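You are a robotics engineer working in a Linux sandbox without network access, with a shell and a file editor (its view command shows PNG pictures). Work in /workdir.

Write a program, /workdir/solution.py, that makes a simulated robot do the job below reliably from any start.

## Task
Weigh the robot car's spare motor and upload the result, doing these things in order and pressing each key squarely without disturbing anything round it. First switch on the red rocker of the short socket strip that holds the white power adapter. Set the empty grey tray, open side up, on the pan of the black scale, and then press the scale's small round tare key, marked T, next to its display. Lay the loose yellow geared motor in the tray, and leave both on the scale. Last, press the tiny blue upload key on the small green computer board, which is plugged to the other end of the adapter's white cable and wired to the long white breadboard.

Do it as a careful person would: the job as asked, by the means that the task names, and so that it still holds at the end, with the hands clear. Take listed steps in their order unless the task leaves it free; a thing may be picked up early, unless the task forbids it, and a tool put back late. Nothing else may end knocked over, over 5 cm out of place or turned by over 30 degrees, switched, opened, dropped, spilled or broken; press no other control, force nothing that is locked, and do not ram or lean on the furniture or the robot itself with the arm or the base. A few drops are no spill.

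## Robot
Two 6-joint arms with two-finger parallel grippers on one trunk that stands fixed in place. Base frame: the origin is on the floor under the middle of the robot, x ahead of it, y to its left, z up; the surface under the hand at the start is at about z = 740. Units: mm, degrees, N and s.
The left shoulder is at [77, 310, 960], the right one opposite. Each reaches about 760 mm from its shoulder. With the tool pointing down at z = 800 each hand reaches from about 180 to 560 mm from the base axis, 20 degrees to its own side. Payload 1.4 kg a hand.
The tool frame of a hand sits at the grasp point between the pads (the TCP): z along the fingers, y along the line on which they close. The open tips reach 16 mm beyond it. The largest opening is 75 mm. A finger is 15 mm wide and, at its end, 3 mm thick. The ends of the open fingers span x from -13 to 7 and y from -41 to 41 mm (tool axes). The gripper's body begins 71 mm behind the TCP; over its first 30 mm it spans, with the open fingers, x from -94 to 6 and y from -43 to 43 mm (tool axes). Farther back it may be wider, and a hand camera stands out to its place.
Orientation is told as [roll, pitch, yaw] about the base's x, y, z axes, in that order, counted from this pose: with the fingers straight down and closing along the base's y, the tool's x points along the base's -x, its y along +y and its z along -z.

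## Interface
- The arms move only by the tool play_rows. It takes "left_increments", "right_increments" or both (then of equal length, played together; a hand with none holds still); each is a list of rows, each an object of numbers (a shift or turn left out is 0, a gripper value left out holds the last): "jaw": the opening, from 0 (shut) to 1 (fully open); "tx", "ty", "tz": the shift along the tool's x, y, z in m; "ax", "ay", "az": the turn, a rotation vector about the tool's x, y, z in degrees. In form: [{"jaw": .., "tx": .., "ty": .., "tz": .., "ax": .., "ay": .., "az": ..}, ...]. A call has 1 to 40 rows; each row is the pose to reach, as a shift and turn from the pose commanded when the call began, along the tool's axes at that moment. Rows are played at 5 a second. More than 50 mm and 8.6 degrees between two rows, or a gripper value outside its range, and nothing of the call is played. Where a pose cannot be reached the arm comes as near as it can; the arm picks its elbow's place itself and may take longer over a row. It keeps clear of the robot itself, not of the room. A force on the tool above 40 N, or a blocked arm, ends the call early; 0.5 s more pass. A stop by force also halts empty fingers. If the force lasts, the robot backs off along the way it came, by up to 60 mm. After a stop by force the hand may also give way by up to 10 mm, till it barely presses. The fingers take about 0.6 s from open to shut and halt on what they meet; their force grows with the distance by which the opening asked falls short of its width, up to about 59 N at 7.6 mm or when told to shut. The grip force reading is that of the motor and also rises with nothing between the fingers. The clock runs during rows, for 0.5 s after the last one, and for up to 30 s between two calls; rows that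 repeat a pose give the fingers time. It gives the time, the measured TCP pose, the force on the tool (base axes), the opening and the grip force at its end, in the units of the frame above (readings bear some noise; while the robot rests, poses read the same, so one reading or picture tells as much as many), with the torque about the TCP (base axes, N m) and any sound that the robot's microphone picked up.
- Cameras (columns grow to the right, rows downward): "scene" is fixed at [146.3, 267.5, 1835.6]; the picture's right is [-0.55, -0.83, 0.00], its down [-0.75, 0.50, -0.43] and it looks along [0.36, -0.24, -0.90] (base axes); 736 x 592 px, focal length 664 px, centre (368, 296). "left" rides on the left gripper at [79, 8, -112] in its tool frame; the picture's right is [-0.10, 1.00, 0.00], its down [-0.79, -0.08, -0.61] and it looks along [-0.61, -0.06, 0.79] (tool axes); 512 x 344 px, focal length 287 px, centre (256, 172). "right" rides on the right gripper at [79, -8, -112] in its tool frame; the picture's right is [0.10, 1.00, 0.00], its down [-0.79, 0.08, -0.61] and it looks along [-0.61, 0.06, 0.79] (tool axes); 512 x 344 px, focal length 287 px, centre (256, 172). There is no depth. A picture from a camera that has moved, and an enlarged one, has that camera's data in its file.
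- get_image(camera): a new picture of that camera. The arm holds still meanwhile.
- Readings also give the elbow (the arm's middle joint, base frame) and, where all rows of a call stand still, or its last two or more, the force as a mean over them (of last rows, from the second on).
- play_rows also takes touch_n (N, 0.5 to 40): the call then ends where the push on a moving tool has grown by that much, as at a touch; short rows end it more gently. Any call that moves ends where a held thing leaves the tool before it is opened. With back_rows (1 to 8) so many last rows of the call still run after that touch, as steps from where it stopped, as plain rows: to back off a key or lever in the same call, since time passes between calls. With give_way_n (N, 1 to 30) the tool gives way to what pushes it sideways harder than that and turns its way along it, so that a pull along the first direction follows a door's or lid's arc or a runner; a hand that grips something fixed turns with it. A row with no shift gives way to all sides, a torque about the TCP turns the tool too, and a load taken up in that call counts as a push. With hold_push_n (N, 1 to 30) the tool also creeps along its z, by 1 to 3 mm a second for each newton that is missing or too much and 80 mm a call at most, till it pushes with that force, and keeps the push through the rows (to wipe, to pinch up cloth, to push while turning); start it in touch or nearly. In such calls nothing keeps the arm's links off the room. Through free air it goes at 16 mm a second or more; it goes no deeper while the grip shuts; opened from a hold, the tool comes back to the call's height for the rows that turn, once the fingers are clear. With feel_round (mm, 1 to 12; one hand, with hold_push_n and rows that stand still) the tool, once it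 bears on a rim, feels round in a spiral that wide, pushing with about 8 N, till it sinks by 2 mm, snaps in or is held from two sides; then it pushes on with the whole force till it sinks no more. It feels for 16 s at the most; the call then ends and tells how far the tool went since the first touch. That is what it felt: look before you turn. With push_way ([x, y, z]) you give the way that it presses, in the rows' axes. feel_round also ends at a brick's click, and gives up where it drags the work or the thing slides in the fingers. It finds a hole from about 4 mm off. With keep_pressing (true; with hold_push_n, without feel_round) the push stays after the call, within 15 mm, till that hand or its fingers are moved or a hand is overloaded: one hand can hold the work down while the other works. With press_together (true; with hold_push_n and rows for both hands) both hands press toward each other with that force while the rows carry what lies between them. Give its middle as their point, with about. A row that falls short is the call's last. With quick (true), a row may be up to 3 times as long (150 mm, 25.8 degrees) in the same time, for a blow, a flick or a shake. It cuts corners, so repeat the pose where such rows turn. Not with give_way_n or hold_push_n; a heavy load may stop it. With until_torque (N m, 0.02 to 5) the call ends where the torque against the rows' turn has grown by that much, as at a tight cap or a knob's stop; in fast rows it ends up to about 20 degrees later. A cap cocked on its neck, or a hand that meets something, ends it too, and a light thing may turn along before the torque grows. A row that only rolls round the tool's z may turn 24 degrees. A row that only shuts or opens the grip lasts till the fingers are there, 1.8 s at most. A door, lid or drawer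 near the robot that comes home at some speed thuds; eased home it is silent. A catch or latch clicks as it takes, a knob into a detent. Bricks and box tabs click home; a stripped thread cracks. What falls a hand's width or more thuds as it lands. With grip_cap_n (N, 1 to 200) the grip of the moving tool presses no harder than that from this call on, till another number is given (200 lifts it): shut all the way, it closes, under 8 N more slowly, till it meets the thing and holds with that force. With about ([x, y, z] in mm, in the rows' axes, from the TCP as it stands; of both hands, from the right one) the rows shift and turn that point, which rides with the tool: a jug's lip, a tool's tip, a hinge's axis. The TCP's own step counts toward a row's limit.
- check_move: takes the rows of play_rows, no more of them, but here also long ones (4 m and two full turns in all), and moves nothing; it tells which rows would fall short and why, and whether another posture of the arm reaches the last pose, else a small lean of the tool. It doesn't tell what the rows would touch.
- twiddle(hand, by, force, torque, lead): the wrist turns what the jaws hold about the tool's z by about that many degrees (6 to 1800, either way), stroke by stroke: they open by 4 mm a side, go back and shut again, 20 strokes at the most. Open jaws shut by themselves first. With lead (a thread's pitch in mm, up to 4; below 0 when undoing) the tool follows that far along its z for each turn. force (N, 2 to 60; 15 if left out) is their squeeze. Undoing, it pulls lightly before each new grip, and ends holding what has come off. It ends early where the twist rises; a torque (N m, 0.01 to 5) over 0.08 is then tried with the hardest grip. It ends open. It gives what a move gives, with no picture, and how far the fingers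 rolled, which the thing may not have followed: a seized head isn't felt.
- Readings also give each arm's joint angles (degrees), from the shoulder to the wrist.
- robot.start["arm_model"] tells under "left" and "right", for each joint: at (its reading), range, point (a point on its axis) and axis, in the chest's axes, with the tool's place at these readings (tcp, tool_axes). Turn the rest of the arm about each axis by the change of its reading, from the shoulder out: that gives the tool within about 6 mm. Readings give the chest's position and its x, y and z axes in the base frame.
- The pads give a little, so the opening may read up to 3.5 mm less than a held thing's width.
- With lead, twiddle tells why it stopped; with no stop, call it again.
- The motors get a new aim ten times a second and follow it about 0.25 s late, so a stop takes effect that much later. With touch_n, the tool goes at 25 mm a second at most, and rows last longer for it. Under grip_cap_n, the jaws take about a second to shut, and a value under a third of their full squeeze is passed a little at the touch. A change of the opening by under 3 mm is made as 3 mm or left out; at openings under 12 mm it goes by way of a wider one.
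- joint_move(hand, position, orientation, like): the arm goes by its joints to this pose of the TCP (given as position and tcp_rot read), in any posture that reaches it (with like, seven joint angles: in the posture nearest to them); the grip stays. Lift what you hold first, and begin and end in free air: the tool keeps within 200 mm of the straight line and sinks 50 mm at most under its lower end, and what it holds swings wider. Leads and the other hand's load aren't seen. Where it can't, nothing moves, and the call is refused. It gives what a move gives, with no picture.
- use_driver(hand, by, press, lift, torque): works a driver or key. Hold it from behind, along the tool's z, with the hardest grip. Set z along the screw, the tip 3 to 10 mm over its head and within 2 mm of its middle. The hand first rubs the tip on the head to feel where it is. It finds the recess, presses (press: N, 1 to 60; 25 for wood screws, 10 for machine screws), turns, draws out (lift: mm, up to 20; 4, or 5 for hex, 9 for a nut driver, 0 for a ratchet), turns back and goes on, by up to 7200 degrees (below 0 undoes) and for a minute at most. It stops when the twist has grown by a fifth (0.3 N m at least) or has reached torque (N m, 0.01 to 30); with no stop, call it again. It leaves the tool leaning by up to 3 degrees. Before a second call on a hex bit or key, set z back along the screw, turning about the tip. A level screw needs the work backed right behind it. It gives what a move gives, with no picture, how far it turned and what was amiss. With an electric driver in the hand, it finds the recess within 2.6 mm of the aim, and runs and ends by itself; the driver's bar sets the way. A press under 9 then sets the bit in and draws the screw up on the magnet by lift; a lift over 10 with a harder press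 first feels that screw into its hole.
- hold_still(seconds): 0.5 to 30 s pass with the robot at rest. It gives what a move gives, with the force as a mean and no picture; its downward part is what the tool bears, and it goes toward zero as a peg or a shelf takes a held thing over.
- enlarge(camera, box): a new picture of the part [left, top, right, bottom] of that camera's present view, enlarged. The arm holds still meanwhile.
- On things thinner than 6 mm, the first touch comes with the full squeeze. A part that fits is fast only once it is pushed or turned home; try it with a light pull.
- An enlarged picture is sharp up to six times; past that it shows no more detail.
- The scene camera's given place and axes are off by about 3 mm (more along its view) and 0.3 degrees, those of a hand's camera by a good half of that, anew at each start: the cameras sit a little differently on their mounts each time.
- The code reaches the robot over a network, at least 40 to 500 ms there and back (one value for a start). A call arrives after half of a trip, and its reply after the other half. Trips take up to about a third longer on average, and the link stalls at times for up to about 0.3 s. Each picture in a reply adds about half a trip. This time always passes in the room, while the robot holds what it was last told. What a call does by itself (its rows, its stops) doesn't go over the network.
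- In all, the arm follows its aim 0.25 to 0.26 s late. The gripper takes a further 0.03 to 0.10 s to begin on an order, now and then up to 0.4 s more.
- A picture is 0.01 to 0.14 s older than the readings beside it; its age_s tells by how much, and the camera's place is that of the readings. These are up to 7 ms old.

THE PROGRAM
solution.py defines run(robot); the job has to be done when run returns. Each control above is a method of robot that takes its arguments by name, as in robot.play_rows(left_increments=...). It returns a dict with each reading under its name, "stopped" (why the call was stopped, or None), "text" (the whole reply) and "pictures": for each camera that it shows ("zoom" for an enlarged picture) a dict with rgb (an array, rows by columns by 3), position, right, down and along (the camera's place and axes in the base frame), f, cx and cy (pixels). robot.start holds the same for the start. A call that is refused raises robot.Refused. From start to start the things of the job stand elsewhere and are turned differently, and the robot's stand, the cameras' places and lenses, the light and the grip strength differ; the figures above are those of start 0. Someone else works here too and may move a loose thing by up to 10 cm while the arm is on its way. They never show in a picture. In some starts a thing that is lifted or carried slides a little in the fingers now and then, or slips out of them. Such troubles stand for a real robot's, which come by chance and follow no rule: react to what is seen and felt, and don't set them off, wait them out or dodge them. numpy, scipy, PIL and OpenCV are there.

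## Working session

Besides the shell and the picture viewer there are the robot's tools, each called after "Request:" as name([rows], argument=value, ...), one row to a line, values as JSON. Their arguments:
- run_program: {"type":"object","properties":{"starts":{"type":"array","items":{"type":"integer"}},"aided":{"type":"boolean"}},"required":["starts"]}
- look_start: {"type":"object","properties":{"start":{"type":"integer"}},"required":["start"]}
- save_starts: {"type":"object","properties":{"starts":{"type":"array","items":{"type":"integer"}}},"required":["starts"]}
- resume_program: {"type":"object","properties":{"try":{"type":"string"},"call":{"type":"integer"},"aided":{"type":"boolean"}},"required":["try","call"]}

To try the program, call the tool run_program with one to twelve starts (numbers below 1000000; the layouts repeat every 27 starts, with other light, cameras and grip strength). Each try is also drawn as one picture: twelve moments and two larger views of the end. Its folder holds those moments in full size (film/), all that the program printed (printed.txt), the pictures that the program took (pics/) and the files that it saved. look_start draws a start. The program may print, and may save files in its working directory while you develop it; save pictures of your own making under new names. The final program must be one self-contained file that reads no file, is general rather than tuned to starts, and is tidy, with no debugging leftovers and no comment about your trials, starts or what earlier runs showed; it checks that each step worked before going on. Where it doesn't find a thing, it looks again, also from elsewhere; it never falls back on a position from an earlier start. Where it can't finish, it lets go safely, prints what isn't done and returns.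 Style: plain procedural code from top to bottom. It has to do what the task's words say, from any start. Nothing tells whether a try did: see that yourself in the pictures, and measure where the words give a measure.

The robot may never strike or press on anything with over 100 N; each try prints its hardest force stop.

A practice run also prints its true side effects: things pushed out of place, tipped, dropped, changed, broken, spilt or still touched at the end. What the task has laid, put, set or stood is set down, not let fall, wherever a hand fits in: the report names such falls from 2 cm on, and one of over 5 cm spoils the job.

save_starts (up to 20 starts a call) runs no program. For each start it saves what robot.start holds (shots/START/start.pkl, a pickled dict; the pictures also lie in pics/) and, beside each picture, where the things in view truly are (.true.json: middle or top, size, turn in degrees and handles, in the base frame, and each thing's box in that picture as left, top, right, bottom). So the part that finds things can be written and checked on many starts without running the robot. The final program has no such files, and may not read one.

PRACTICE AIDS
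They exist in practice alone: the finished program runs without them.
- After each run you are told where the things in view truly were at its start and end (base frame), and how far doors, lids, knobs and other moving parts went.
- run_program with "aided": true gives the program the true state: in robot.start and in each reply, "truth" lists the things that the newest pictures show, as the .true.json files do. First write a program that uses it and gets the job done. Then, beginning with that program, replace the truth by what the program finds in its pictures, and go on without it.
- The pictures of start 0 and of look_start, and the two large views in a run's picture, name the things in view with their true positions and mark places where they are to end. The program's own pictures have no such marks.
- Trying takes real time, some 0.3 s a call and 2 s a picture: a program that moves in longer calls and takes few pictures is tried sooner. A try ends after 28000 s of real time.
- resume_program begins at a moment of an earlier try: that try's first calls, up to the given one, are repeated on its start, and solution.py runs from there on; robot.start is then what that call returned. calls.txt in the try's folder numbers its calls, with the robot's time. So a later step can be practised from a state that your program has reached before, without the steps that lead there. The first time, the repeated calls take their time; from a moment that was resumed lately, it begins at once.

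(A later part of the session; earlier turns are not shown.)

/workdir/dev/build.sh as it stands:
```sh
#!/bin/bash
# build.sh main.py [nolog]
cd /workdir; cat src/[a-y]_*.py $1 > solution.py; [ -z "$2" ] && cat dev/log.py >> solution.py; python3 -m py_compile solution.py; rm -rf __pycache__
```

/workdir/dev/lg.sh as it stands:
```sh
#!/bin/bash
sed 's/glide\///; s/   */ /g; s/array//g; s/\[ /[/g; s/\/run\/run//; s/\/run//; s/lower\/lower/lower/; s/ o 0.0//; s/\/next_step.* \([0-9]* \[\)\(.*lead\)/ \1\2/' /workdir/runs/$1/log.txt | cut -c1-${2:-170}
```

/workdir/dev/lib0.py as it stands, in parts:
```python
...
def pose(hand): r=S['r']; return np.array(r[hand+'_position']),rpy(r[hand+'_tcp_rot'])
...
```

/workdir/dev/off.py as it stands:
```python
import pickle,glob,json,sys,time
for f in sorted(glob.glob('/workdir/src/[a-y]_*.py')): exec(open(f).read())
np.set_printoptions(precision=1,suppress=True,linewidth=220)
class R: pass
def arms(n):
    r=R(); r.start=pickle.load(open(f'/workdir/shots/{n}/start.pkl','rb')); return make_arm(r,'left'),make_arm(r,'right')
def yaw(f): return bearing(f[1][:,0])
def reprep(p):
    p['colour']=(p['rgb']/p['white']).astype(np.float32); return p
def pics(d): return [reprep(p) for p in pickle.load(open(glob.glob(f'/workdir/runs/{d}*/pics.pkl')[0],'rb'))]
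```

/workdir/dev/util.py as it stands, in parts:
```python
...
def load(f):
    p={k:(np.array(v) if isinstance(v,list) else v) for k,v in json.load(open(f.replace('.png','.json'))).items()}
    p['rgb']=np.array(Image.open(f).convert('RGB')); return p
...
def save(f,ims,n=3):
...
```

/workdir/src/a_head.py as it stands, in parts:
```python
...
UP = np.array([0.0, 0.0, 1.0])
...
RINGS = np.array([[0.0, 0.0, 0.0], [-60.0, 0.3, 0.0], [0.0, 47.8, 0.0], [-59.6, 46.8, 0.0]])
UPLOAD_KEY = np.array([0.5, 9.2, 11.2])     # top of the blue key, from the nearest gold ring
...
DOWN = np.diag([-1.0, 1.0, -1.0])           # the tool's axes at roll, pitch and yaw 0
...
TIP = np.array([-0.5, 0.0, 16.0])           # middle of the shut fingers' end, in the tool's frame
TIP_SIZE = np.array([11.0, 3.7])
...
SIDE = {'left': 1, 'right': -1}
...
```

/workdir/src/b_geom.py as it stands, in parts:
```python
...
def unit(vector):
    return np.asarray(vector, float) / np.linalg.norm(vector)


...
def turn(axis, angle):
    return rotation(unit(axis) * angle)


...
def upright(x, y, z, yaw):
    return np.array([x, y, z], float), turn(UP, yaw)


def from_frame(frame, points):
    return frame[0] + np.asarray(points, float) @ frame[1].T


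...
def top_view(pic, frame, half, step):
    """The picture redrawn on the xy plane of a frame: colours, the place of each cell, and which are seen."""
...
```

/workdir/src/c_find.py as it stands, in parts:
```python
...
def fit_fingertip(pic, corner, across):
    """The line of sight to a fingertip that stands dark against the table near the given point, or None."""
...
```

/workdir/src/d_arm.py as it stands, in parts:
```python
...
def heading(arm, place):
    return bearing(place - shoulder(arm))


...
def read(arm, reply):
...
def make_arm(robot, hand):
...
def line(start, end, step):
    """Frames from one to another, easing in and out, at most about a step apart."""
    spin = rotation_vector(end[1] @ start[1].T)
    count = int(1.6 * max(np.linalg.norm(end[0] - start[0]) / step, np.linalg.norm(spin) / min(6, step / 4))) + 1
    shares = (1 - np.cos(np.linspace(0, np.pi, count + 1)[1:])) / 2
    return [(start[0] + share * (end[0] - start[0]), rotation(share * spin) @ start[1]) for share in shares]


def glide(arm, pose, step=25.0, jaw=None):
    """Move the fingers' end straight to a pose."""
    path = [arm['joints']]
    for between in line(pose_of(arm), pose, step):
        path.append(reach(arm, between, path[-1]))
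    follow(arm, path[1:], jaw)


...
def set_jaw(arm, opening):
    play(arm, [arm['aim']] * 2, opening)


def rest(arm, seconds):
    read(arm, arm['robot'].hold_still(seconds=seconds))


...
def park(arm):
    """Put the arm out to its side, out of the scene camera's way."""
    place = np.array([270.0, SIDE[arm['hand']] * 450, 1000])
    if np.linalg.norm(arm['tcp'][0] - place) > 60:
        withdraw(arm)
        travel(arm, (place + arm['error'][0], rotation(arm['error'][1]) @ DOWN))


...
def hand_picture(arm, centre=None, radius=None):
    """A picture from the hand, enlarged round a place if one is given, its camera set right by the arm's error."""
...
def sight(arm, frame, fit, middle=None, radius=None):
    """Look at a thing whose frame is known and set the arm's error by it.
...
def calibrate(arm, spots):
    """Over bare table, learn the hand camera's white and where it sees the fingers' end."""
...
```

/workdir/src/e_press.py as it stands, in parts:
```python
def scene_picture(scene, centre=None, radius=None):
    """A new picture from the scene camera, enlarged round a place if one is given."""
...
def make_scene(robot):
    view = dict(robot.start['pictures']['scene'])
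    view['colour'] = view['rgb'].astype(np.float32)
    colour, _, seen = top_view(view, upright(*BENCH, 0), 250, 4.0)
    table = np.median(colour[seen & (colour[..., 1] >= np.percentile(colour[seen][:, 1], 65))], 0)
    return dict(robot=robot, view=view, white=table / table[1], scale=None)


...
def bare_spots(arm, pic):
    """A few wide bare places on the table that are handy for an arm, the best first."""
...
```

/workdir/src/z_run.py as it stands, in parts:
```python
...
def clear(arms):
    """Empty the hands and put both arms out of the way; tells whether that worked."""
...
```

```bash
cd /workdir && dev/lg.sh 016_start1 200 | awk '/FOUND computer/{f=1} f' | grep -v scenepic | head -64 | cut -c1-130
```

```text
 FOUND computer board [699.2 -331.5 744. ] -54
200.5 r travel [694. -320.8 909. ] [2.8 56.3 45.8 42.7 92.2 -87.9] lead [-0.39 -0.53 0.28 -0.82 0.32 0.12] 
202.8 r aim_at/upload 6 [708.9 -326.3 830.5] lead [-0.06 1.51 -0.77 0.11 0.26 0.36] F [1.6 1. 1.9] 
 pic 29
 sight 19.5 error [-8.1 -6.1 16.8 2.1 -6.5 -0.8] tip rel [4.4 -2.9 102.9]
207.1 r aim_at/upload 6 [711.4 -324.6 790.7] lead [0.26 0.35 0.4 -1.58 0.52 0.29] F [-0.4 -0.3 3. ] 
208.3 r aim_at/upload 3 [718.4 -323.2 783.1] lead [0.25 0.47 -0.07 -0.51 0.37 -0.08] F [-11.5 -1.3 2.5] 
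 pic 30
 sight None error [-8.1 -6.1 16.8 2.1 -6.5 -0.8] tip rel [19.5 8.3 39.4]
212.0 r aim_at/upload 3 [705. -321.6 826.3] lead [0.14 0.87 -1.81 1.72 -0.24 0.33] F [-5. -0.3 -0.6] 
 pic 31
 sight 3.5 error [-9.6 -9.3 16.8 2.7 -6.8 -0.8] tip rel [4. 7. 87.]
215.9 r aim_at/upload 4 [721.3 -322.8 805.1] lead [0.19 0.17 1.65 -1.95 0.45 -0.19] F [5.2 0.6 1.5] 
217.8 r aim_at/upload 6 [714.1 -323.1 779.1] lead [0.15 1.27 -1.14 0.17 0.29 -0.24] F [-8.3 -1. 3. ] 
 pic 32
 sight 5.3 error [-13.7 -8.3 20. 1.8 -7.4 -1.2] tip rel [10.9 9.5 38.3]
221.4 r aim_at/upload 3 [712.7 -322.6 783.7] lead [-0.25 -1.18 0.96 -1.09 -0.54 -0.17] F [9.2 0.8 -1.1] 
222.8 r aim_at/upload 2 [721.1 -322.4 792.1] lead [-0.21 -0.45 0.42 -0.03 -0.28 0.18] F [11.7 1.1 -2.3] 
 pic 33
 sight 8.9 error [-22.4 -6.9 19.2 2.8 -7. -0.7] tip rel [11.4 10.3 45.3]
226.4 r aim_at/upload 2 [711.5 -321.9 784.2] lead [0.07 -1.5 1.36 -1.53 0.52 -0.24] F [13.6 1.2 -3.1] 
227.8 r aim_at/upload 3 [722.2 -324.5 802.2] lead [0.03 1.39 -2.08 1.38 0.38 -0.1 ] F [-3.9 -0.4 -0.1] 
 pic 34
 sight 1.5 error [-23.4 -7.4 20.2 2.4 -7. -0.7] tip rel [23. 6.5 60.7]
 lower to [707.8 -326.6 756.1] tilt 47 q [4. 78.1 34.4 28.1 95.9 -87.5]
230.9 r swing/lower 2 [12.7 0.7 42.9] lead [0.11 1.28 -1.5 1.03 0.45 -0.07] F [-12.6 -1. 2.6] 
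231.9 r swing/lower 2 [11.9 1.5 38.1] lead [0.03 0.88 -0.42 0.37 0.4 -0.05] F [-3.2 0.4 1.2] 
232.9 r swing/lower 2 [9. 1.2 32.2] lead [0.05 1.47 -1.55 0.82 0.44 -0.1 ] F [-4.2 -0.5 2. ] 
233.9 r swing/lower 2 [7.9 1.2 26.8] lead [0.04 1.23 -0.96 0.5 0.44 -0.01] F [-2.9 -0.4 1.8] 
235.0 r swing/lower 2 [3.6 1.7 14. ] lead [-0.03 0.85 -1.39 0.73 0.42 -0.04] F [-12.4 -1.4 2.5] 
235.8 r swing/lower 1 [7.4 1.2 17.2] lead [-0.09 0.23 -0.02 -0.48 0.26 -0.06] F [-5.6 -1.1 0.5] 
236.6 r swing/lower 1 [4.4 -0.5 13.5] lead [0.04 0.04 0.06 -0.04 0.45 0.01] F [-0.8 0.2 -0.5] 
237.7 r swing/lower 2 [0.6 -0.3 3.2] lead [-0.04 -0.17 0.72 -0.64 0.29 -0.07] F [9.7 0.3 -0.7] 
238.7 r swing/lower 2 [2. -0.8 -0. ] lead [-0.01 0.61 -0.06 0.92 0.2 0.08] F [2.6 0.4 0. ] heard: click
 LOWERED True [2. -0.8 -0. ]
 pic 35
239.8 r push/press/upload 2 [5.2 -0.1 4.7] lead [-0.07 2.04 -0.48 3.6 -0.38 0.28] F [5.1 1.3 1.3] 
240.9 r push/press/upload 2 [1.9 -0.5 -0.5] lead [-0.07 1.15 -1.49 2.1 0.07 0.13] F [-12.3 -1.1 1.9] 
242.9 r press/upload 7 [-6.9 -2. 21.3] lead [-0.01 -1.11 0.11 0.03 0.02 0.14] F [6.3 0.4 -3.1] 
244.7 r withdraw/park 6 [-5.3 -2.6 61.8] lead [0.08 -0.79 -0.59 0.68 0.13 0.22] F [7. 1.1 -1.8] 
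247.0 r withdraw/park 7 [-27. -2.6 148.2] lead [0.12 -0.49 -1.46 0.07 0.09 -0.13] F [-14.6 -1.5 -3. ] 
248.5 r travel [248.6 -459.5 1019.5] [-30. 5.2 92. 81.5 90.4 -29.9] lead [-0.07 0.62 -0.69 1.35 -0.42 -0.18] 
STEP 11111
 FOUND scale [544.5 -164.1 758. ] -0
 FOUND tray [542.5 -62.5 758. ] 0
 FOUND motor [510.6 -65.2 760. ] 135
```

```bash
cd /workdir && cat > dev/x3.py <<'E'
np.set_printoptions(precision=1,suppress=True,linewidth=220)
def run(robot):
    import pickle
    hand='right'
    arm = dict(robot=robot, hand=hand, model=robot.start['arm_model'][hand], tip=np.array([3.0,0,13]), white=WHITE, error=np.array([[-16.4,1.3,23.6],[1.8,-6.6,-0.2]]), lens=LENSD)
    read(arm, robot.start); arm['aim']=arm['joints']+np.array([-0.08,0.77,-0.13,-0.41,0.54,0.29])
    board=upright(702.7,-322.1,744,-54); key=from_frame(board,UPLOAD_KEY); D=[]; E0=arm['error'].copy()
    def look(tag):
        c=sight(arm,board,refit_board,RINGS.mean(0),52)
        print(tag,arm['joints'][1:4],'lead',(arm['aim']-arm['joints'])[1:4],'read',from_frame(arm['tcp'],arm['tip'])-key,'ERR',None if c is None else arm['error'].ravel())
        arm['error']=E0
    def go(dx,h,tilt):
        axes = turn(UP, heading(arm, key)) @ turn([0, -1, 0], tilt) @ turn(UP, 90) @ DOWN
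        glide(arm,(key+[dx,0,h],axes),6.0); look('%d %d %d'%(dx,h,tilt))
    look('start')
    for t in (48,54):
        for dx,h in ((12,70),(12,50),(12,30),(12,50),(0,50),(-12,50),(0,50),(12,50),(24,50),(12,50)): go(dx,h,t)
E
python3 - <<'E'
import pickle,numpy as np
exec(open('/workdir/dev/off.py').read())
P=pickle.load(open('/workdir/runs/016_start28/pics.pkl','rb')); L,Rr=arms(28)
s=open('/workdir/dev/x3.py').read()
s+='\nWHITE=np.array(%r)\nLENSD={%s}\n'%(P[46]['white'].tolist(),','.join('%r:np.array(%r)'%(k,np.array(v).tolist()) for k,v in Rr['lens'].items()))
open('/workdir/dev/x3b.py','w').write(s)
E
dev/build.sh dev/x3b.py nolog
```

```text
(no output)
```

Request:
resume_program(try="016_start28", call=219, aided=true)

```text
start 28: the program ran to its end; ended at 367 s after 62 calls; force stops 0; side effects: none; picture: runs/020_start28/film.png
truly, at the start (base frame, mm): short socket rail switch middle [619.0, 235.0, 784.0], turned to -12.0 degrees (shut -12.0, open 12.0); grey recycling tray middle [339.0, 14.0, 751.0], turned 79.0 degrees; kitchen scale pan top [540.0, -52.0, 758.0], turned 0.0 degrees; kitchen scale tare button middle [595.0, -156.0, 759.0], slid to -0.0 (shut 0.0, open 2.0); geared motor middle [301.0, -195.0, 751.0], turned -19.0 degrees; grey recycling tray floor top [339.0, 14.0, 742.0], turned 79.0 degrees; marker pen middle [430.0, -340.0, 749.0], turned -70.0 degrees; kitchen scale middle [540.0, -70.0, 749.0], turned 0.0 degrees
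truly, at the end (base frame, mm): short socket rail switch middle [621.0, 235.0, 784.0], turned to 12.0 degrees (shut -12.0, open 12.0); grey recycling tray middle [546.0, -57.0, 769.0], turned -179.0 degrees; kitchen scale pan top [540.0, -52.0, 758.0], turned 0.0 degrees; kitchen scale tare button middle [595.0, -156.0, 759.0], slid to -0.0 (shut 0.0, open 2.0); geared motor middle [514.0, -59.0, 773.0], turned 44.0 degrees; grey recycling tray floor top [546.0, -57.0, 760.0], turned -179.0 degrees; upload button middle [702.0, -319.0, 751.0], slid to -0.0 (shut 0.0, open 1.0); jumper wire middle [741.0, -302.0, 800.0]; jumper wire middle [721.0, -273.0, 810.0]; jumper wire middle [736.0, -255.0, 802.0]; single-board computer middle [701.0, -293.0, 750.0], turned -54.0 degrees; flat data plug middle [750.0, -327.0, 754.0], turned 36.0 degrees; indicator light middle [770.0, -325.0, 760.0], turned -54.0 degrees; jumper wire middle [742.0, -244.0, 812.0]; jumper wire middle [696.0, -239.0, 774.0]; long breadboard middle [740.0, -255.0, 751.0], turned -54.0 degrees
truly, parts that move: short socket rail switch turns from -12 (shut) to 12 (open) degrees: -12 at the start, -12 to 12 on the way, 12 at the end; kitchen scale tare button slides from 0 (shut) to 2 (open) mm: -0 at the start, -0 to -0 on the way, -0 at the end; upload button slides from 0 (shut) to 1 (open) mm: -0 at the start, -0 to -0 on the way, -0 at the end
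start [78.6 35.5 27.6] lead [ 0.8 -0.1 -0.4] read [31.9  0.5 15.2] ERR [-16.6   1.2  22.5   2.2  -6.8  -0.5]
12 70 48 [70.3 48.7 20.8] lead [-0.7 -1.2  0.2] read [23.1 -2.4 36.3] ERR [-9.   1.3 23.3  2.2 -6.6 -0.4]
12 50 48 [71.9 46.9 19.1] lead [ 0.9 -0.3 -0.6] read [32.2 -1.1 35.3] ERR [-9.5  1.1 23.8  2.1 -6.4 -0.4]
12 30 48 [74.6 48.2 15.9] lead [ 0.8 -0.1 -0.1] read [27.7 -0.5  3.8] ERR [-9.2  0.5 25.1  1.5 -6.8 -0.7]
12 50 48 [72.7 47.7 18.7] lead [-1.1 -0.3  0.2] read [27.1 -1.6 21.1] ERR [-9.1  1.3 23.9  1.9 -6.5 -0.4]
0 50 48 [68.2 55.9 14.8] lead [-1.1  0.4 -0.4] read [16.  -0.3 26.3] ERR [-6.  -1.  23.7  2.3 -6.6 -0.5]
-12 50 48 [64.6 63.  11.1] lead [-0.8  0.2 -0.5] read [ 4.1 -2.4 28. ] ERR [-4.5 -0.3 24.4  2.1 -6.5 -0.5]
0 50 48 [68.1 56.1 14.6] lead [ 0.7 -0.5  0.2] read [15.9 -1.9 26.7] ERR [-6.8  0.3 24.2  2.  -6.7 -0.5]
12 50 48 [72.3 47.2 18.9] lead [0.7 0.1 0.1] read [30.4 -1.1 29.4] ERR [-9.   0.6 23.5  2.4 -6.6 -0.3]
24 50 48 [78.3 36.5 24.8] lead [-0.2  0.3 -0.4] read [38.2 -0.9 19.1] ERR [-14.6   1.   23.3   2.1  -6.5  -0.4]
12 50 48 [71.8 48.9 17.8] lead [-0.2 -0.8  0.5] read [27.4 -0.9 25.6] ERR [-9.2 -0.  24.1  2.1 -6.6 -0.4]
12 70 54 [66.5 59.9  7. ] lead [-1.1  0.4 -0.6] read [26.4 -1.5 40.8] ERR [-7.7 -0.9 25.1  2.4 -6.4 -0.4]
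12 50 54 [68.4 60.3  4.4] lead [ 0.7  0.2 -0.8] read [26.9 -2.3 25. ] ERR [-8.   0.2 26.4  1.9 -6.8 -0.5]
12 30 54 [71.1 59.2  2.4] lead [ 0.6  0.1 -1.2] read [29.5 -0.3  8.1] ERR [-8.6 -0.9 27.   1.9 -6.4 -0.4]
12 50 54 [68.8 60.6  3.7] lead [-1.  -0.1  0.8] read [26.4 -1.9 20.3] ERR [-7.1  0.5 26.   2.1 -6.4 -0.1]
0 50 54 [65.5 66.3  1.2] lead [-1.1  0.4 -0.6] read [15.5 -1.3 24.8] ERR [-7.3 -1.4 27.   1.8 -6.7 -0.5]
-12 50 54 [62.4 72.4 -2.1] lead [-0.9  0.2 -0.5] read [ 4.1 -1.7 27.3] ERR [-6.4 -1.4 26.8  2.  -6.5 -0.4]
0 50 54 [65.2 66.8  0.5] lead [ 0.8 -0.7  0.7] read [16.4 -2.5 27.6] ERR [-7.6  0.1 26.8  2.1 -6.7 -0.4]
12 50 54 [68.5 59.8  4.7] lead [ 0.7 -0.4  0.2] read [28.2 -0.6 26.3] ERR [-7.8 -1.1 26.1  2.2 -6.4 -0.3]
24 50 54 [72.  52.6  8.2] lead [ 0.7 -0.3  0.1] read [40.4 -1.1 26.8] ERR [-10.    1.   26.5   1.9  -6.6  -0.3]
12 50 54 [68.8 60.6  3.7] lead [-0.9 -0.2  0.3] read [26.4 -0.2 20.6] ERR [-8.1 -0.7 26.3  2.1 -6.7 -0.4]
```

```bash
cd /workdir && sed 's/   */ /g' runs/020_start28/printed.txt
```

```text
start [78.6 35.5 27.6] lead [ 0.8 -0.1 -0.4] read [31.9 0.5 15.2] ERR [-16.6 1.2 22.5 2.2 -6.8 -0.5]
12 70 48 [70.3 48.7 20.8] lead [-0.7 -1.2 0.2] read [23.1 -2.4 36.3] ERR [-9. 1.3 23.3 2.2 -6.6 -0.4]
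12 50 48 [71.9 46.9 19.1] lead [ 0.9 -0.3 -0.6] read [32.2 -1.1 35.3] ERR [-9.5 1.1 23.8 2.1 -6.4 -0.4]
12 30 48 [74.6 48.2 15.9] lead [ 0.8 -0.1 -0.1] read [27.7 -0.5 3.8] ERR [-9.2 0.5 25.1 1.5 -6.8 -0.7]
12 50 48 [72.7 47.7 18.7] lead [-1.1 -0.3 0.2] read [27.1 -1.6 21.1] ERR [-9.1 1.3 23.9 1.9 -6.5 -0.4]
0 50 48 [68.2 55.9 14.8] lead [-1.1 0.4 -0.4] read [16. -0.3 26.3] ERR [-6. -1. 23.7 2.3 -6.6 -0.5]
-12 50 48 [64.6 63. 11.1] lead [-0.8 0.2 -0.5] read [ 4.1 -2.4 28. ] ERR [-4.5 -0.3 24.4 2.1 -6.5 -0.5]
0 50 48 [68.1 56.1 14.6] lead [ 0.7 -0.5 0.2] read [15.9 -1.9 26.7] ERR [-6.8 0.3 24.2 2. -6.7 -0.5]
12 50 48 [72.3 47.2 18.9] lead [0.7 0.1 0.1] read [30.4 -1.1 29.4] ERR [-9. 0.6 23.5 2.4 -6.6 -0.3]
24 50 48 [78.3 36.5 24.8] lead [-0.2 0.3 -0.4] read [38.2 -0.9 19.1] ERR [-14.6 1. 23.3 2.1 -6.5 -0.4]
12 50 48 [71.8 48.9 17.8] lead [-0.2 -0.8 0.5] read [27.4 -0.9 25.6] ERR [-9.2 -0. 24.1 2.1 -6.6 -0.4]
12 70 54 [66.5 59.9 7. ] lead [-1.1 0.4 -0.6] read [26.4 -1.5 40.8] ERR [-7.7 -0.9 25.1 2.4 -6.4 -0.4]
12 50 54 [68.4 60.3 4.4] lead [ 0.7 0.2 -0.8] read [26.9 -2.3 25. ] ERR [-8. 0.2 26.4 1.9 -6.8 -0.5]
12 30 54 [71.1 59.2 2.4] lead [ 0.6 0.1 -1.2] read [29.5 -0.3 8.1] ERR [-8.6 -0.9 27. 1.9 -6.4 -0.4]
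12 50 54 [68.8 60.6 3.7] lead [-1. -0.1 0.8] read [26.4 -1.9 20.3] ERR [-7.1 0.5 26. 2.1 -6.4 -0.1]
0 50 54 [65.5 66.3 1.2] lead [-1.1 0.4 -0.6] read [15.5 -1.3 24.8] ERR [-7.3 -1.4 27. 1.8 -6.7 -0.5]
-12 50 54 [62.4 72.4 -2.1] lead [-0.9 0.2 -0.5] read [ 4.1 -1.7 27.3] ERR [-6.4 -1.4 26.8 2. -6.5 -0.4]
0 50 54 [65.2 66.8 0.5] lead [ 0.8 -0.7 0.7] read [16.4 -2.5 27.6] ERR [-7.6 0.1 26.8 2.1 -6.7 -0.4]
12 50 54 [68.5 59.8 4.7] lead [ 0.7 -0.4 0.2] read [28.2 -0.6 26.3] ERR [-7.8 -1.1 26.1 2.2 -6.4 -0.3]
24 50 54 [72. 52.6 8.2] lead [ 0.7 -0.3 0.1] read [40.4 -1.1 26.8] ERR [-10. 1. 26.5 1.9 -6.6 -0.3]
12 50 54 [68.8 60.6 3.7] lead [-0.9 -0.2 0.3] read [26.4 -0.2 20.6] ERR [-8.1 -0.7 26.3 2.1 -6.7 -0.4]
```

```bash
cd /workdir && grep -h TIP runs/01[3-6]*/log.txt | tr '\n' ';' ; cat > dev/x4.py <<'E'
np.set_printoptions(precision=2,suppress=True,linewidth=220)
def run(robot):
    arms = [make_arm(robot, hand) for hand in SIDE]
    scene = make_scene(robot); clear(arms); pic=scene_picture(scene)
    for arm in arms:
        calibrate(arm,bare_spots(arm,pic)); print(arm['hand'],'tip',arm['tip']); S=[]
        for o in (12,25,45,60,75,45,25):
            set_jaw(arm,o); set_jaw(arm,o); rest(arm,0.6)
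            corners = [from_frame(arm['tcp'], TIP + [TIP_SIZE[0] / 2, side * (arm['opening'] + TIP_SIZE[1] / 2) / 2, 0]) for side in (1, -1)]
            p = hand_picture(arm, np.mean(corners, 0), 10+o/2.8)
            rays = [fit_fingertip(p, corner, arm['tcp'][1][:, 1]) for corner in corners]
            if rays[0] is None or rays[1] is None: print(o,'none'); continue
            ranges = np.linalg.lstsq(np.c_[rays[0], -rays[1]], arm['tcp'][1][:,1], rcond=None)[0]
            k=np.linalg.norm(ranges@rays/2); S.append((arm['opening'],1/k)); 
            print('  ',o,arm['opening'],'range/sep',round(k,4),'dir',unit(ranges@rays)@arm['tcp'][1]*100)
        S=np.array(S); a,b=np.polyfit(S[:,1],S[:,0],1); print('  RANGE %.1f offset %.2f'%(a,-b),'res',S[:,0]-a*S[:,1]-b,'nominal %.1f'%np.linalg.norm(np.mean(corners,0)-p['position']))
        park(arm)
E
cat src/z_run.py dev/x4.py > dev/x4b.py; dev/build.sh dev/x4b.py nolog
```

```text
  TIP left [4.6 2.1 7.7];  TIP right [ 3.6 -0.9 11.6];  TIP left [ 2.1  1.8 10.6];  TIP right [-1.5  0.6 12.3];  TIP left [ 5.4 -0.5  9.5];  TIP right [ 2.9  1.  13.8];  TIP left [4.5 2.1 7.7];  TIP right [ 3.2 -1.1 11.6];  TIP left [ 2.3  1.7 10.8];  TIP right [-1.5  0.3 12.3];  TIP left [4.6 2.1 7.6];  TIP right [ 3.1 -1.  11.6];  TIP left [ 3.3 -0.1  8.3];  TIP right [ 3.  -0.7 11.2];  TIP left [ 3.1 -1.2  7.2];  TIP right [ 2.6 -1.5 13.8];  TIP left [ 0.7  0.6 13.8];  TIP right [ 1.1 -0.  14.2];  TIP left [4.4 0.1 9.8];  TIP right [ 5.8  1.1 11.1];
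```

Request:
run_program(starts=[1,28,3], aided=true)

```text
start 1: the program ran to its end; ended at 69 s after 70 calls; force stops 0; side effects: none; picture: runs/021_start1/film.png
truly, at the start (base frame, mm): short socket rail switch middle [619.0, 235.0, 784.0], turned to -12.0 degrees (shut -12.0, open 12.0); grey recycling tray middle [339.0, 14.0, 751.0], turned 79.0 degrees; kitchen scale pan top [540.0, -52.0, 758.0], turned 0.0 degrees; kitchen scale tare button middle [595.0, -156.0, 759.0], slid to -0.0 (shut 0.0, open 2.0); geared motor middle [301.0, -195.0, 751.0], turned -19.0 degrees; grey recycling tray floor top [339.0, 14.0, 742.0], turned 79.0 degrees; kitchen scale middle [540.0, -70.0, 749.0], turned 0.0 degrees; marker pen middle [430.0, -340.0, 749.0], turned -70.0 degrees
truly, at the end (base frame, mm): short socket rail switch middle [619.0, 235.0, 784.0], turned to -12.0 degrees (shut -12.0, open 12.0); grey recycling tray middle [339.0, 14.0, 751.0], turned 79.0 degrees; kitchen scale pan top [540.0, -52.0, 758.0], turned 0.0 degrees; kitchen scale tare button middle [595.0, -156.0, 759.0], slid to -0.0 (shut 0.0, open 2.0); geared motor middle [301.0, -195.0, 751.0], turned -19.0 degrees; grey recycling tray floor top [339.0, 14.0, 742.0], turned 79.0 degrees; pliers middle [427.0, -520.0, 748.0], turned -98.0 degrees; marker pen middle [430.0, -340.0, 749.0], turned -70.0 degrees; insulating tape middle [490.0, -690.0, 749.0], turned -90.0 degrees; empty tape core middle [435.0, -755.0, 749.0], turned -90.0 degrees
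truly, parts that move: short socket rail switch turns from -12 (shut) to 12 (open) degrees: -12 at the start, -12 to -12 on the way, -12 at the end; kitchen scale tare button slides from 0 (shut) to 2 (open) mm: -0 at the start, -0 to -0 on the way, -0 at the end
left tip [4.56 2.04 7.7 ]
   12 12.0 range/sep 9.5258 dir [-49.45  -4.3   86.81]
   25 25.1 range/sep 5.0905 dir [-49.39  -4.36  86.84]
   45 44.9 range/sep 2.9709 dir [-49.36  -4.23  86.87]
   60 60.1 range/sep 2.2618 dir [-49.43  -4.19  86.83]
   75 75.0 range/sep 1.8258 dir [-49.38  -4.17  86.86]
   45 44.9 range/sep 2.969 dir [-49.33  -4.2   86.89]
   25 25.1 range/sep 5.1014 dir [-49.4   -4.36  86.84]
  RANGE 142.2 offset 2.88 res [-0.05  0.04 -0.09  0.11 -0.01 -0.12  0.1 ] nominal 148.8
right tip [ 3.07 -0.74 11.34]
   12 12.0 range/sep 9.6987 dir [-48.89   4.97  87.09]
   25 25.1 range/sep 5.2005 dir [-48.86   4.97  87.11]
   45 44.9 range/sep 3.0292 dir [-48.98   4.97  87.04]
   60 60.1 range/sep 2.3089 dir [-48.95   5.01  87.06]
   75 75.0 range/sep 1.8619 dir [-48.88   4.96  87.1 ]
   45 44.9 range/sep 3.0326 dir [-48.88   4.87  87.1 ]
   25 25.1 range/sep 5.193 dir [-48.97   4.89  87.05]
  RANGE 145.1 offset 2.90 res [-0.07  0.09 -0.11  0.14 -0.05 -0.06  0.05] nominal 147.3

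start 28: the program ran to its end; ended at 74 s after 70 calls; force stops 0; side effects: none; picture: runs/021_start28/film.png
truly, at the start (base frame, mm): short socket rail switch middle [619.0, 235.0, 784.0], turned to -12.0 degrees (shut -12.0, open 12.0); grey recycling tray middle [339.0, 14.0, 751.0], turned 79.0 degrees; kitchen scale pan top [540.0, -52.0, 758.0], turned 0.0 degrees; kitchen scale tare button middle [595.0, -156.0, 759.0], slid to -0.0 (shut 0.0, open 2.0); geared motor middle [301.0, -195.0, 751.0], turned -19.0 degrees; grey recycling tray floor top [339.0, 14.0, 742.0], turned 79.0 degrees; marker pen middle [430.0, -340.0, 749.0], turned -70.0 degrees; kitchen scale middle [540.0, -70.0, 749.0], turned 0.0 degrees
truly, at the end (base frame, mm): short socket rail switch middle [619.0, 235.0, 784.0], turned to -12.0 degrees (shut -12.0, open 12.0); grey recycling tray middle [339.0, 14.0, 751.0], turned 79.0 degrees; kitchen scale pan top [540.0, -52.0, 758.0], turned 0.0 degrees; kitchen scale tare button middle [595.0, -156.0, 759.0], slid to -0.0 (shut 0.0, open 2.0); geared motor middle [301.0, -195.0, 751.0], turned -19.0 degrees; grey recycling tray floor top [339.0, 14.0, 742.0], turned 79.0 degrees; pliers middle [427.0, -520.0, 748.0], turned -98.0 degrees; marker pen middle [430.0, -340.0, 749.0], turned -70.0 degrees; insulating tape middle [490.0, -690.0, 749.0], turned -90.0 degrees; empty tape core middle [435.0, -755.0, 749.0], turned -90.0 degrees
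truly, parts that move: short socket rail switch turns from -12 (shut) to 12 (open) degrees: -12 at the start, -12 to -12 on the way, -12 at the end; kitchen scale tare button slides from 0 (shut) to 2 (open) mm: -0 at the start, -0 to -0 on the way, -0 at the end; tester plunger slides from 0 (shut) to 8 (open) mm: -0 at the start, -0 to -0 on the way, -0 at the end
left tip [ 0.73  0.54 13.99]
   12 11.9 range/sep 10.0399 dir [-49.6   -4.99  86.69]
   25 25.2 range/sep 5.3734 dir [-49.59  -4.98  86.69]
   45 44.9 range/sep 3.1261 dir [-49.52  -4.98  86.74]
   60 59.8 range/sep 2.3846 dir [-49.64  -4.95  86.67]
   75 75.1 range/sep 1.9235 dir [-49.6   -4.94  86.69]
   45 44.9 range/sep 3.1292 dir [-49.53  -4.91  86.73]
   25 25.2 range/sep 5.3688 dir [-49.62  -5.01  86.68]
  RANGE 149.7 offset 2.85 res [-0.16  0.19 -0.13 -0.12  0.13 -0.08  0.17] nominal 148.7
right tip [ 0.93  0.24 14.25]
   12 11.9 range/sep 10.0146 dir [-49.44   5.31  86.76]
   25 25.2 range/sep 5.3403 dir [-49.37   5.34  86.8 ]
   45 44.9 range/sep 3.1142 dir [-49.45   5.39  86.75]
   60 59.8 range/sep 2.3718 dir [-49.46   5.41  86.74]
   75 75.1 range/sep 1.9157 dir [-49.44   5.35  86.76]
   45 44.9 range/sep 3.1141 dir [-49.4    5.33  86.78]
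   25 25.2 range/sep 5.3381 dir [-49.35   5.38  86.81]
  RANGE 149.1 offset 2.87 res [-0.11  0.16 -0.09 -0.17  0.17 -0.09  0.15] nominal 147.6

start 3: the program ran to its end; ended at 66 s after 70 calls; force stops 0; side effects: none; picture: runs/021_start3/film.png
truly, at the start (base frame, mm): short socket rail switch middle [619.0, 285.0, 784.0], turned to -12.0 degrees (shut -12.0, open 12.0); grey recycling tray middle [364.0, -58.0, 751.0], turned 110.0 degrees; kitchen scale pan top [540.0, -2.0, 758.0], turned 0.0 degrees; kitchen scale tare button middle [595.0, -106.0, 759.0], slid to -0.0 (shut 0.0, open 2.0); geared motor middle [260.0, -75.0, 751.0], turned -8.0 degrees; grey recycling tray floor top [364.0, -58.0, 742.0], turned 110.0 degrees; marker pen middle [430.0, -290.0, 749.0], turned -70.0 degrees; kitchen scale middle [540.0, -20.0, 749.0], turned 0.0 degrees; pliers middle [427.0, -470.0, 748.0], turned -98.0 degrees
truly, at the end (base frame, mm): short socket rail switch middle [619.0, 285.0, 784.0], turned to -12.0 degrees (shut -12.0, open 12.0); grey recycling tray middle [364.0, -58.0, 751.0], turned 110.0 degrees; kitchen scale pan top [540.0, -2.0, 758.0], turned 0.0 degrees; kitchen scale tare button middle [595.0, -106.0, 759.0], slid to -0.0 (shut 0.0, open 2.0); geared motor middle [260.0, -75.0, 751.0], turned -8.0 degrees; grey recycling tray floor top [364.0, -58.0, 742.0], turned 110.0 degrees; pliers middle [427.0, -470.0, 748.0], turned -98.0 degrees; marker pen middle [430.0, -290.0, 749.0], turned -70.0 degrees; insulating tape middle [490.0, -640.0, 749.0], turned -90.0 degrees; empty tape core middle [435.0, -705.0, 749.0], turned -90.0 degrees
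truly, parts that move: short socket rail switch turns from -12 (shut) to 12 (open) degrees: -12 at the start, -12 to -12 on the way, -12 at the end; kitchen scale tare button slides from 0 (shut) to 2 (open) mm: -0 at the start, -0 to -0 on the way, -0 at the end
left tip [ 4.13  0.35 10.02]
   12 11.9 range/sep 9.6898 dir [-49.14  -5.16  86.94]
   25 24.8 range/sep 5.1761 dir [-49.21  -5.17  86.9 ]
   45 45.0 range/sep 3.018 dir [-49.11  -5.11  86.96]
   60 60.1 range/sep 2.2976 dir [-49.25  -5.03  86.89]
   75 74.9 range/sep 1.8568 dir [-49.25  -5.04  86.89]
   45 45.0 range/sep 3.0199 dir [-49.2   -5.03  86.91]
   25 24.8 range/sep 5.1774 dir [-49.18  -5.11  86.92]
  RANGE 145.1 offset 3.13 res [ 0.06 -0.1   0.06  0.09 -0.1   0.09 -0.09] nominal 148.9
right tip [ 5.57  1.25 10.95]
   12 11.9 range/sep 9.6508 dir [-48.35   5.83  87.34]
   25 24.8 range/sep 5.153 dir [-48.43   5.88  87.29]
   45 45.0 range/sep 3.0064 dir [-48.42   5.8   87.3 ]
   60 60.1 range/sep 2.2907 dir [-48.47   5.82  87.28]
   75 74.9 range/sep 1.8483 dir [-48.46   5.83  87.28]
   45 45.0 range/sep 3.0063 dir [-48.41   5.84  87.3 ]
   25 24.8 range/sep 5.1543 dir [-48.37   5.83  87.33]
  RANGE 144.5 offset 3.13 res [ 0.06 -0.11  0.07  0.15 -0.15  0.07 -0.1 ] nominal 148.5
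```

```bash
cd /workdir/dev && cat > t25.py <<'E'
exec(open('off.py').read())
from util import save
P=pics('016_start28'); ims=[]
for i,p in enumerate(P):
    if p['cam']!='scene' and i<8: print(i,p['cam'],p['opening'],p['f'])
for i in (47,57):
    p=P[i]; pose=p['pose']; c=from_frame(pose,[5.5,0,0]); al=unit(c-p['position']); out=unit(np.cross(al,pose[1][:,1])); out*=np.sign(out@-p['down'])
    col,pl,_=top_view(p,(c,np.c_[np.cross(out,al),out,al]),12,0.05)
    im=np.clip((col/255)**0.6*255,0,255).astype(np.uint8).transpose(1,0,2)[::-1].copy()
    for k in range(0,481,20): cv2.line(im,(k,470),(k,480),(255,0,255)); cv2.line(im,(0,k),(8,k),(255,0,255))
    ims.append(im)
import glob
fs=sorted(glob.glob('../runs/021_start28/pics/*zoom*.png')); print(len(fs))
im=cv2.imread(fs[1])[:,:,::-1]; j=json.load(open(fs[1][:-4]+'.json')); print(j)
ims.append(cv2.resize(im,(716,481)))
save('a.png',[cv2.copyMakeBorder(i,0,0,0,716-i.shape[1],0) for i in ims],2)
E
python3 t25.py
```

```text
2 left 44.9 1049.5
3 left 0.0 747.4
4 left 0.0 1468.3
5 left 0.0 567.0
6 left 0.0 1233.2
16
{'position': [298.6, 243.1, 943.1], 'right': [0.3532, 0.9355, 0.0017], 'down': [0.7402, -0.2806, 0.611], 'along': [0.5721, -0.2146, -0.7916], 'f': 1727.4, 'cx': 265.0, 'cy': 409.9, 'age_s': 0.069}
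```

View /workdir/dev/a.png

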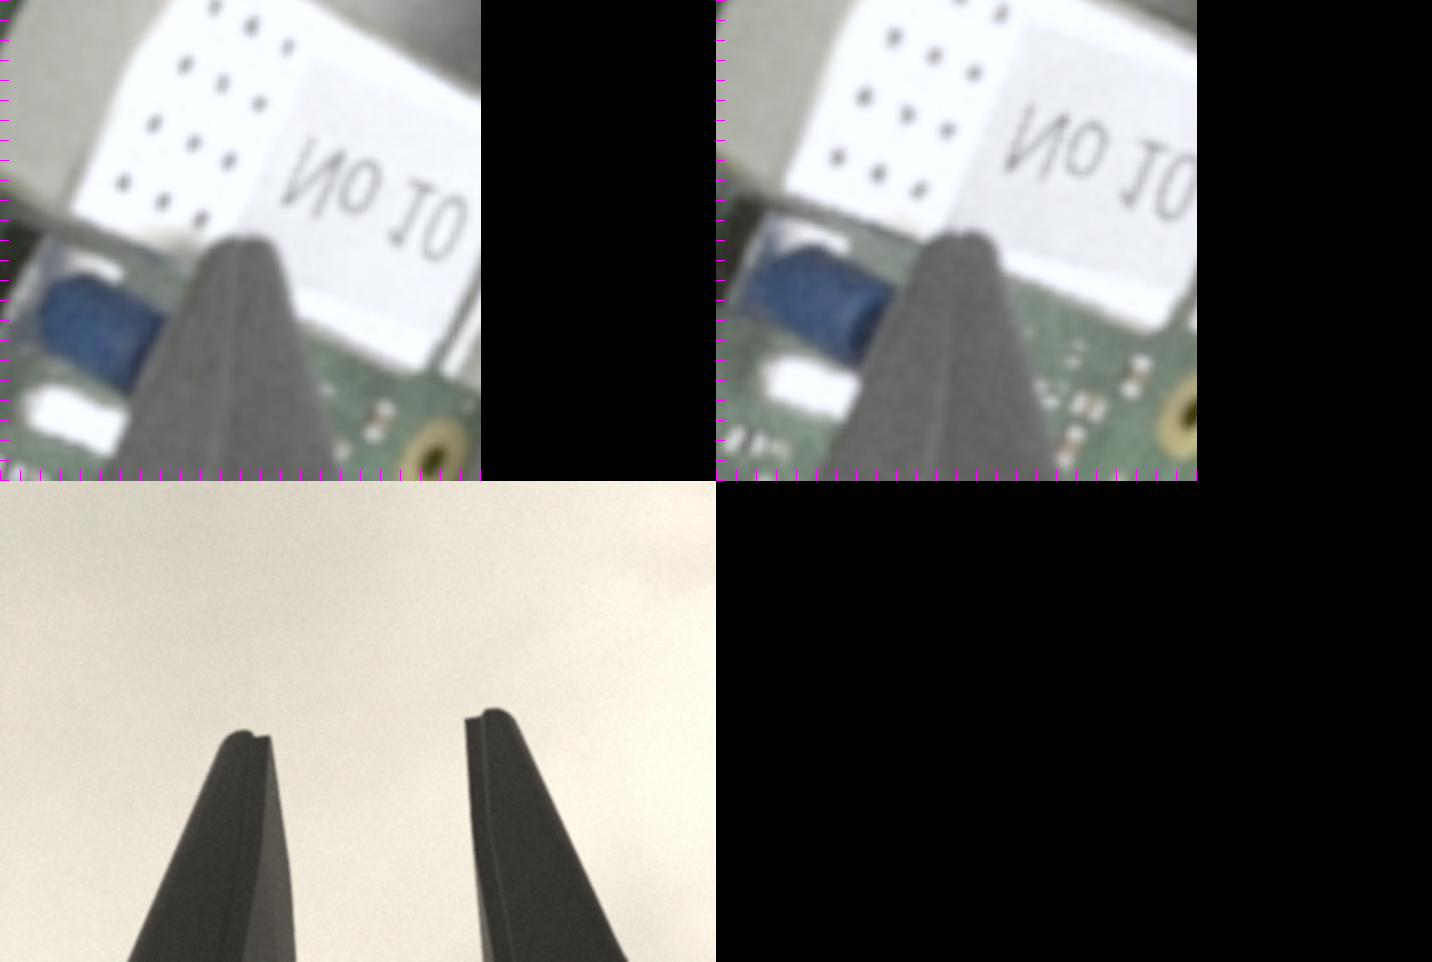

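```bash
cd /workdir && cat runs/01[0-6]*/log.txt | grep -o "heard.*" | sort | uniq -c; dev/lg.sh 016_start3 150 | grep -v -E "scenepic|^ pic" | awk '/FOUND tray/{f=1} f' | head -42
```

```text
     31 heard: click
 FOUND tray [365. -57.5 740. ] 108
 FOUND motor [265.7 -74. 740. ] 84
44.1 r travel [308.8 -337.5 916.2] [-8.5 5.8 109.4 64.5 89.9 -0.5] lead [0.14 -0.17 0.52 -0.05 0.1 0.54] 
46.1 r calibrate/calibrate 7 [303.9 -336.1 814. ] lead [0.25 0.67 0.08 -0.18 0.27 0.46] F [0.8 0.3 2.5] o 45.0 
 TIP right [5.8 1.1 11.1]
49.4 r withdraw/go_over 7 [296.5 -334.1 914.6] lead [0.3 -0.44 -0.64 0.28 0.27 0.41] F [-1.4 0.6 -3. ] o 45.0 
51.2 r travel [523.8 -99.9 919.4] [28.7 50.2 44.4 72.9 91. -62.9] lead [-0.13 0.51 0.08 -0.03 0.13 -0.53] 
53.2 r approach/sight_scale 6 [537. -94.8 837. ] lead [-0.25 0.38 0.63 -0.62 -0.13 -0.45] F [2.4 1.6 1. ] 
 sight 14.4 error [11.1 9.1 0.5 -1.9 -1.3 2.5] tip rel [1.1 19.5 79.3]
55.6 r approach/sight_scale 1 [547.7 -92.2 836.1] lead [-0.19 0.45 0.29 -0.08 -0.19 0.25] F [2.7 1.1 0.7] 
 sight 0.5 error [10.9 8.7 0.5 -2. -1.9 2.3] tip rel [0.6 12.5 77.8]
 plan [365. -57.5 740. ] 108 ('hold', ([73.5, 0. , 6. ]), 'y', ([1., -0., 0.]), 'z', ([-0. , -0.2, -1. ]), 'goal', ([547. , -1.3, 758. ]), '180', 'spi
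61.0 r withdraw/go_over 6 [536.9 -97.4 913.2] lead [0.11 -1.22 0.39 -0.15 0.15 0.22] F [5.3 2.4 -0.3] 
62.4 r travel [275.8 -31.8 913.2] [48.8 13. 101.8 55.2 93.7 32.9] lead [0.09 -0.7 0.45 -0.07 0.19 0.28] 
63.8 r approach/move_tray 4 [274. -33.1 855.8] lead [0.13 0.5 0.36 -0.25 0.39 0.42] F [-0.5 1.4 2.3] o 29.9 
 sight 6.4 error [6.5 4.3 -0.9 -0.9 -2.4 0.5] tip rel [-95.4 19.8 114.4]
66.2 r approach/move_tray 1 [274.6 -34.5 853.6] lead [0.19 0.27 -0.64 0.41 0.05 -0.55] F [-2.7 -3.9 -1.4] o 29.9 
 sight 0.8 error [7.2 3.8 -0.9 -0.9 -2.3 0.3] tip rel [-89.7 22.7 113.7]
70.3 r grip/move_tray 10 [343. 14.2 791.5] lead [-0.35 0.51 -0.3 -0.21 -0.53 -0.55] F [-6.1 -5.3 1.3] o 29.9 
71.7 r grip/move_tray 4 [341.8 11.8 774.3] lead [-0.26 0.98 -0.25 0.22 -0.27 -0.28] F [0.4 0.3 2.7] o 29.9 
 lower to [342.3 12.4 746. ] tilt 12 q [46.3 41.2 92.8 36.1 93.2 28.3]
72.7 r creep/lower 2 [-2.8 -2.7 18.5] lead [-0.26 0.47 0.22 -0.5 -0.19 -0.24] F [-1.5 -0.7 0.8] o 29.9 
73.7 r creep/lower 2 [-0.6 -1. 11.9] lead [-0.21 0.59 0.24 -0.32 0.09 -0.24] F [-4.2 -2.6 1.5] o 29.9 
74.7 r creep/lower 2 [-0.4 -0.6 8.2] lead [-0.24 0.44 0.73 -0.86 -0.26 -0.28] F [-0.2 0.2 2. ] o 29.9 
75.7 r creep/lower 2 [-0.6 -0.8 3.9] lead [-0.2 0.48 0.49 -0.57 -0.21 -0.24] F [-0.4 0.8 2.5] o 29.9 
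76.7 r creep/lower 2 [-1. -0.4 0.5] lead [-0.31 0.4 0.52 -0.6 -0.35 -0.35] F [-2.7 -2.4 2.5] o 29.9 
 LOWERED False [-1. -0.4 0.5]
78.0 r set_jaw/grip/move_tray/next_ 2 [-0.5 0.1 0.1] lead [-0.18 0.43 0.31 -0.13 -0.04 -0.3 ] F [0.3 0.4 1.7] 
79.1 r set_jaw/grip/move_tray/next_ 2 [-0.7 0. -0.1] lead [-0.24 0.41 0.33 -0.18 -0.14 -0.36] F [0.3 0.4 0.7] o 29.9 
TROUBLE the fingers did not shut on what was expected
81.7 r withdraw/park 10 [-0.6 -2.1 68. ] lead [0.04 -0.71 -0.44 0.11 0.12 -0.01] F [-0.1 0.4 -1.8] o 29.9 
83.7 r withdraw/park 7 [-0.3 -0.9 167.4] lead [0.27 -0.68 -0.86 0.62 0.37 0.51] F [-0.1 -0.2 -1.8] o 29.9 
85.3 r travel [279.4 -448.4 998.3] [-30.1 7.1 90.2 82.6 90.5 -30. ] lead [-0.13 -0.59 0.44 0.23 -0.53 -0.23] 
STEP 10000
 FOUND scale [546.9 -105.2 758. ] -0
 FOUND tray [360. -87.5 740. ] 112
 FOUND motor [266.2 -74.1 740. ] 84
88.5 r travel [523.3 -98.6 919.5] [28.1 50. 44. 75.1 89.1 -63.2] lead [-0.31 0.47 0.16 -0.15 0.15 -0.18] 
90.5 r approach/sight_scale 6 [535.2 -97.8 834.9] lead [-0.22 0.79 -0.6 -0.18 -0.18 -0.42] F [-6.2 -2.3 -0.7] 
 sight 6.3 error [10.4 9.1 0.4 -2.1 -1.9 2.3] tip rel [-8.4 12.7 78.2]
93.0 r approach/sight_scale 2 [523.6 -103.1 831. ] lead [-0.14 -1.19 0.65 -0.09 -0.24 0.35] F [5.4 2.4 -0.5] 
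 sight 1.5 error [11.1 8.6 -0.8 -2. -1.7 2.5] tip rel [-22.5 1.7 71.9]
```

```bash
cd /workdir && dev/lg.sh 016_start3 150 | grep -v -E "scenepic|^ pic" | grep -B12 -A3 -m1 "out of"; echo ======; dev/lg.sh 016_start16 150 | grep -v -E "scenepic|^ pic" | grep -B8 -A1 -m1 "out of";  dev/lg.sh 016_start16 150 | grep -E "FOUND|TROUBLE|sight" | tail -12; cat runs/016_start3/printed.txt
```

```text
 lower to [603. -104.9 761.3] tilt 13 q [24.3 71.8 35.3 60.7 89.1 -83.1]
157.2 r swing/lower 2 [2.7 2.7 13.6] lead [0.01 0.41 0.28 -0.41 0.05 -0.11] F [-12.6 -5.6 0.9] 
158.0 r swing/lower 1 [3.7 2.6 14.1] lead [0.03 0.17 0.84 -0.85 0.37 -0.07] F [-10.9 -5.4 1. ] 
159.0 r swing/lower 2 [1. 1.7 5.1] lead [-0.08 0.74 -0.48 0.17 0.13 -0.11] F [-3.4 -0.8 1. ] 
159.8 r swing/lower 1 [2.9 2.6 6.1] lead [-0.09 0.3 0.57 -0.62 0.41 -0.03] F [-8. -3.8 -0.2] 
160.6 r swing/lower 1 [1.8 -0.1 6. ] lead [-0.02 0.03 1.12 -0.33 0.23 -0.06] F [5.7 2.5 1.6] 
161.3 r swing/lower 1 [1.4 0.9 5.5] lead [-0.1 0.05 0.97 -0.26 -0.26 -0.06] F [0.6 0.2 0.5] 
162.3 r swing/lower 2 [-0.3 -0.7 0.3] lead [0.03 0.59 0.31 0.12 -0.1 -0.05] F [-3.1 -0.7 1.1] heard: click
 LOWERED True [-0.3 -0.7 0.3]
163.4 r push/press/tare 2 [-1.1 0.5 -0.5] lead [-0.15 1.4 0.14 0.83 -0.66 -0.03] F [-10.5 -4.9 2.9] 
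164.4 r push/press/tare 2 [-0.3 -0.5 -0.5] lead [-0.02 0.47 0.37 0.18 -0.2 -0.08] F [-2.4 -0.8 1.7] 
166.6 r press/tare 7 [-2.1 0.5 26.6] lead [-0.15 -0.88 -0.34 0.27 -0.05 -0.12] F [-7.7 -4.9 -1.8] 
TROUBLE a place is out of the right arm's reach
======
30.4 l swing/lower 1 [3.6 -1.4 6.5] lead [0.04 0.98 -1.82 1.18 -0.1 -0.08] F [-5.6 -0.1 0.6] 
31.4 l swing/lower 1 [2.2 1. 6.8] lead [0.1 0.81 -1.22 0.68 -0.11 -0.01] F [-9.7 0.9 -0.3] 
32.3 l swing/lower 1 [2.6 -1.1 7.6] lead [0.02 0.81 -1.15 0.75 0.01 -0.07] F [10.1 0. 0.2] 
33.2 l swing/lower 1 [2.4 0.4 8.1] lead [0.17 0.75 -0.9 0.56 0.39 -0.02] F [-5.4 -0.6 0.5] 
34.4 l swing/lower 2 [1.5 0.1 5.5] lead [0.11 0.24 0.26 -0.26 0.3 -0.07] F [-10. 0. 0.2] heard: click
 LOWERED True [1.5 0.1 5.5]
35.9 l push/press/switch_on/next_st 2 [1.5 1.5 0.7] lead [0.13 1.09 -1.03 0.8 0.51 -0.03] F [1.1 0.2 3.1] 
37.1 l push/press/switch_on/next_st 2 [0.8 0.8 4. ] lead [0.1 0.21 0.06 -0.2 0.07 -0.04] F [-6.6 0.6 0.2] 
TROUBLE a place is out of the left arm's reach
38.5 l withdraw/park 3 [1. 0.5 25. ] lead [0.07 0.57 -0.62 0.55 0.07 -0.07] F [-4.2 1.1 0.2] 
 FOUND scale [535.5 -160.7 758. ] 0
 FOUND tray [535. -52.5 758. ] 0
 FOUND motor [218.8 -225.1 740. ] -45
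TROUBLE the right arm has no way to take a thing to its place
 FOUND scale [535.4 -160.7 758. ] 0
 FOUND tray [532.5 -55. 758. ] 0
 FOUND motor [219.1 -225.5 740. ] -45
TROUBLE the right arm has no way to take a thing to its place
 FOUND scale [535.4 -160.7 758. ] 0
 FOUND tray [535. -55. 758.] 0
 FOUND motor [218.4 -225.5 740. ] -40
TROUBLE the right arm has no way to take a thing to its place
Trouble: the fingers did not shut on what was expected
Trouble: a place is out of the right arm's reach
Trouble: a place is out of the right arm's reach
Trouble: a place is out of the right arm's reach
Trouble: a place is out of the right arm's reach
Trouble: a place is out of the right arm's reach
Trouble: a place is out of the right arm's reach
Trouble: a place is out of the right arm's reach
Trouble: a place is out of the right arm's reach
Not done: tare the scale; lay the motor in the tray; press the upload key
```

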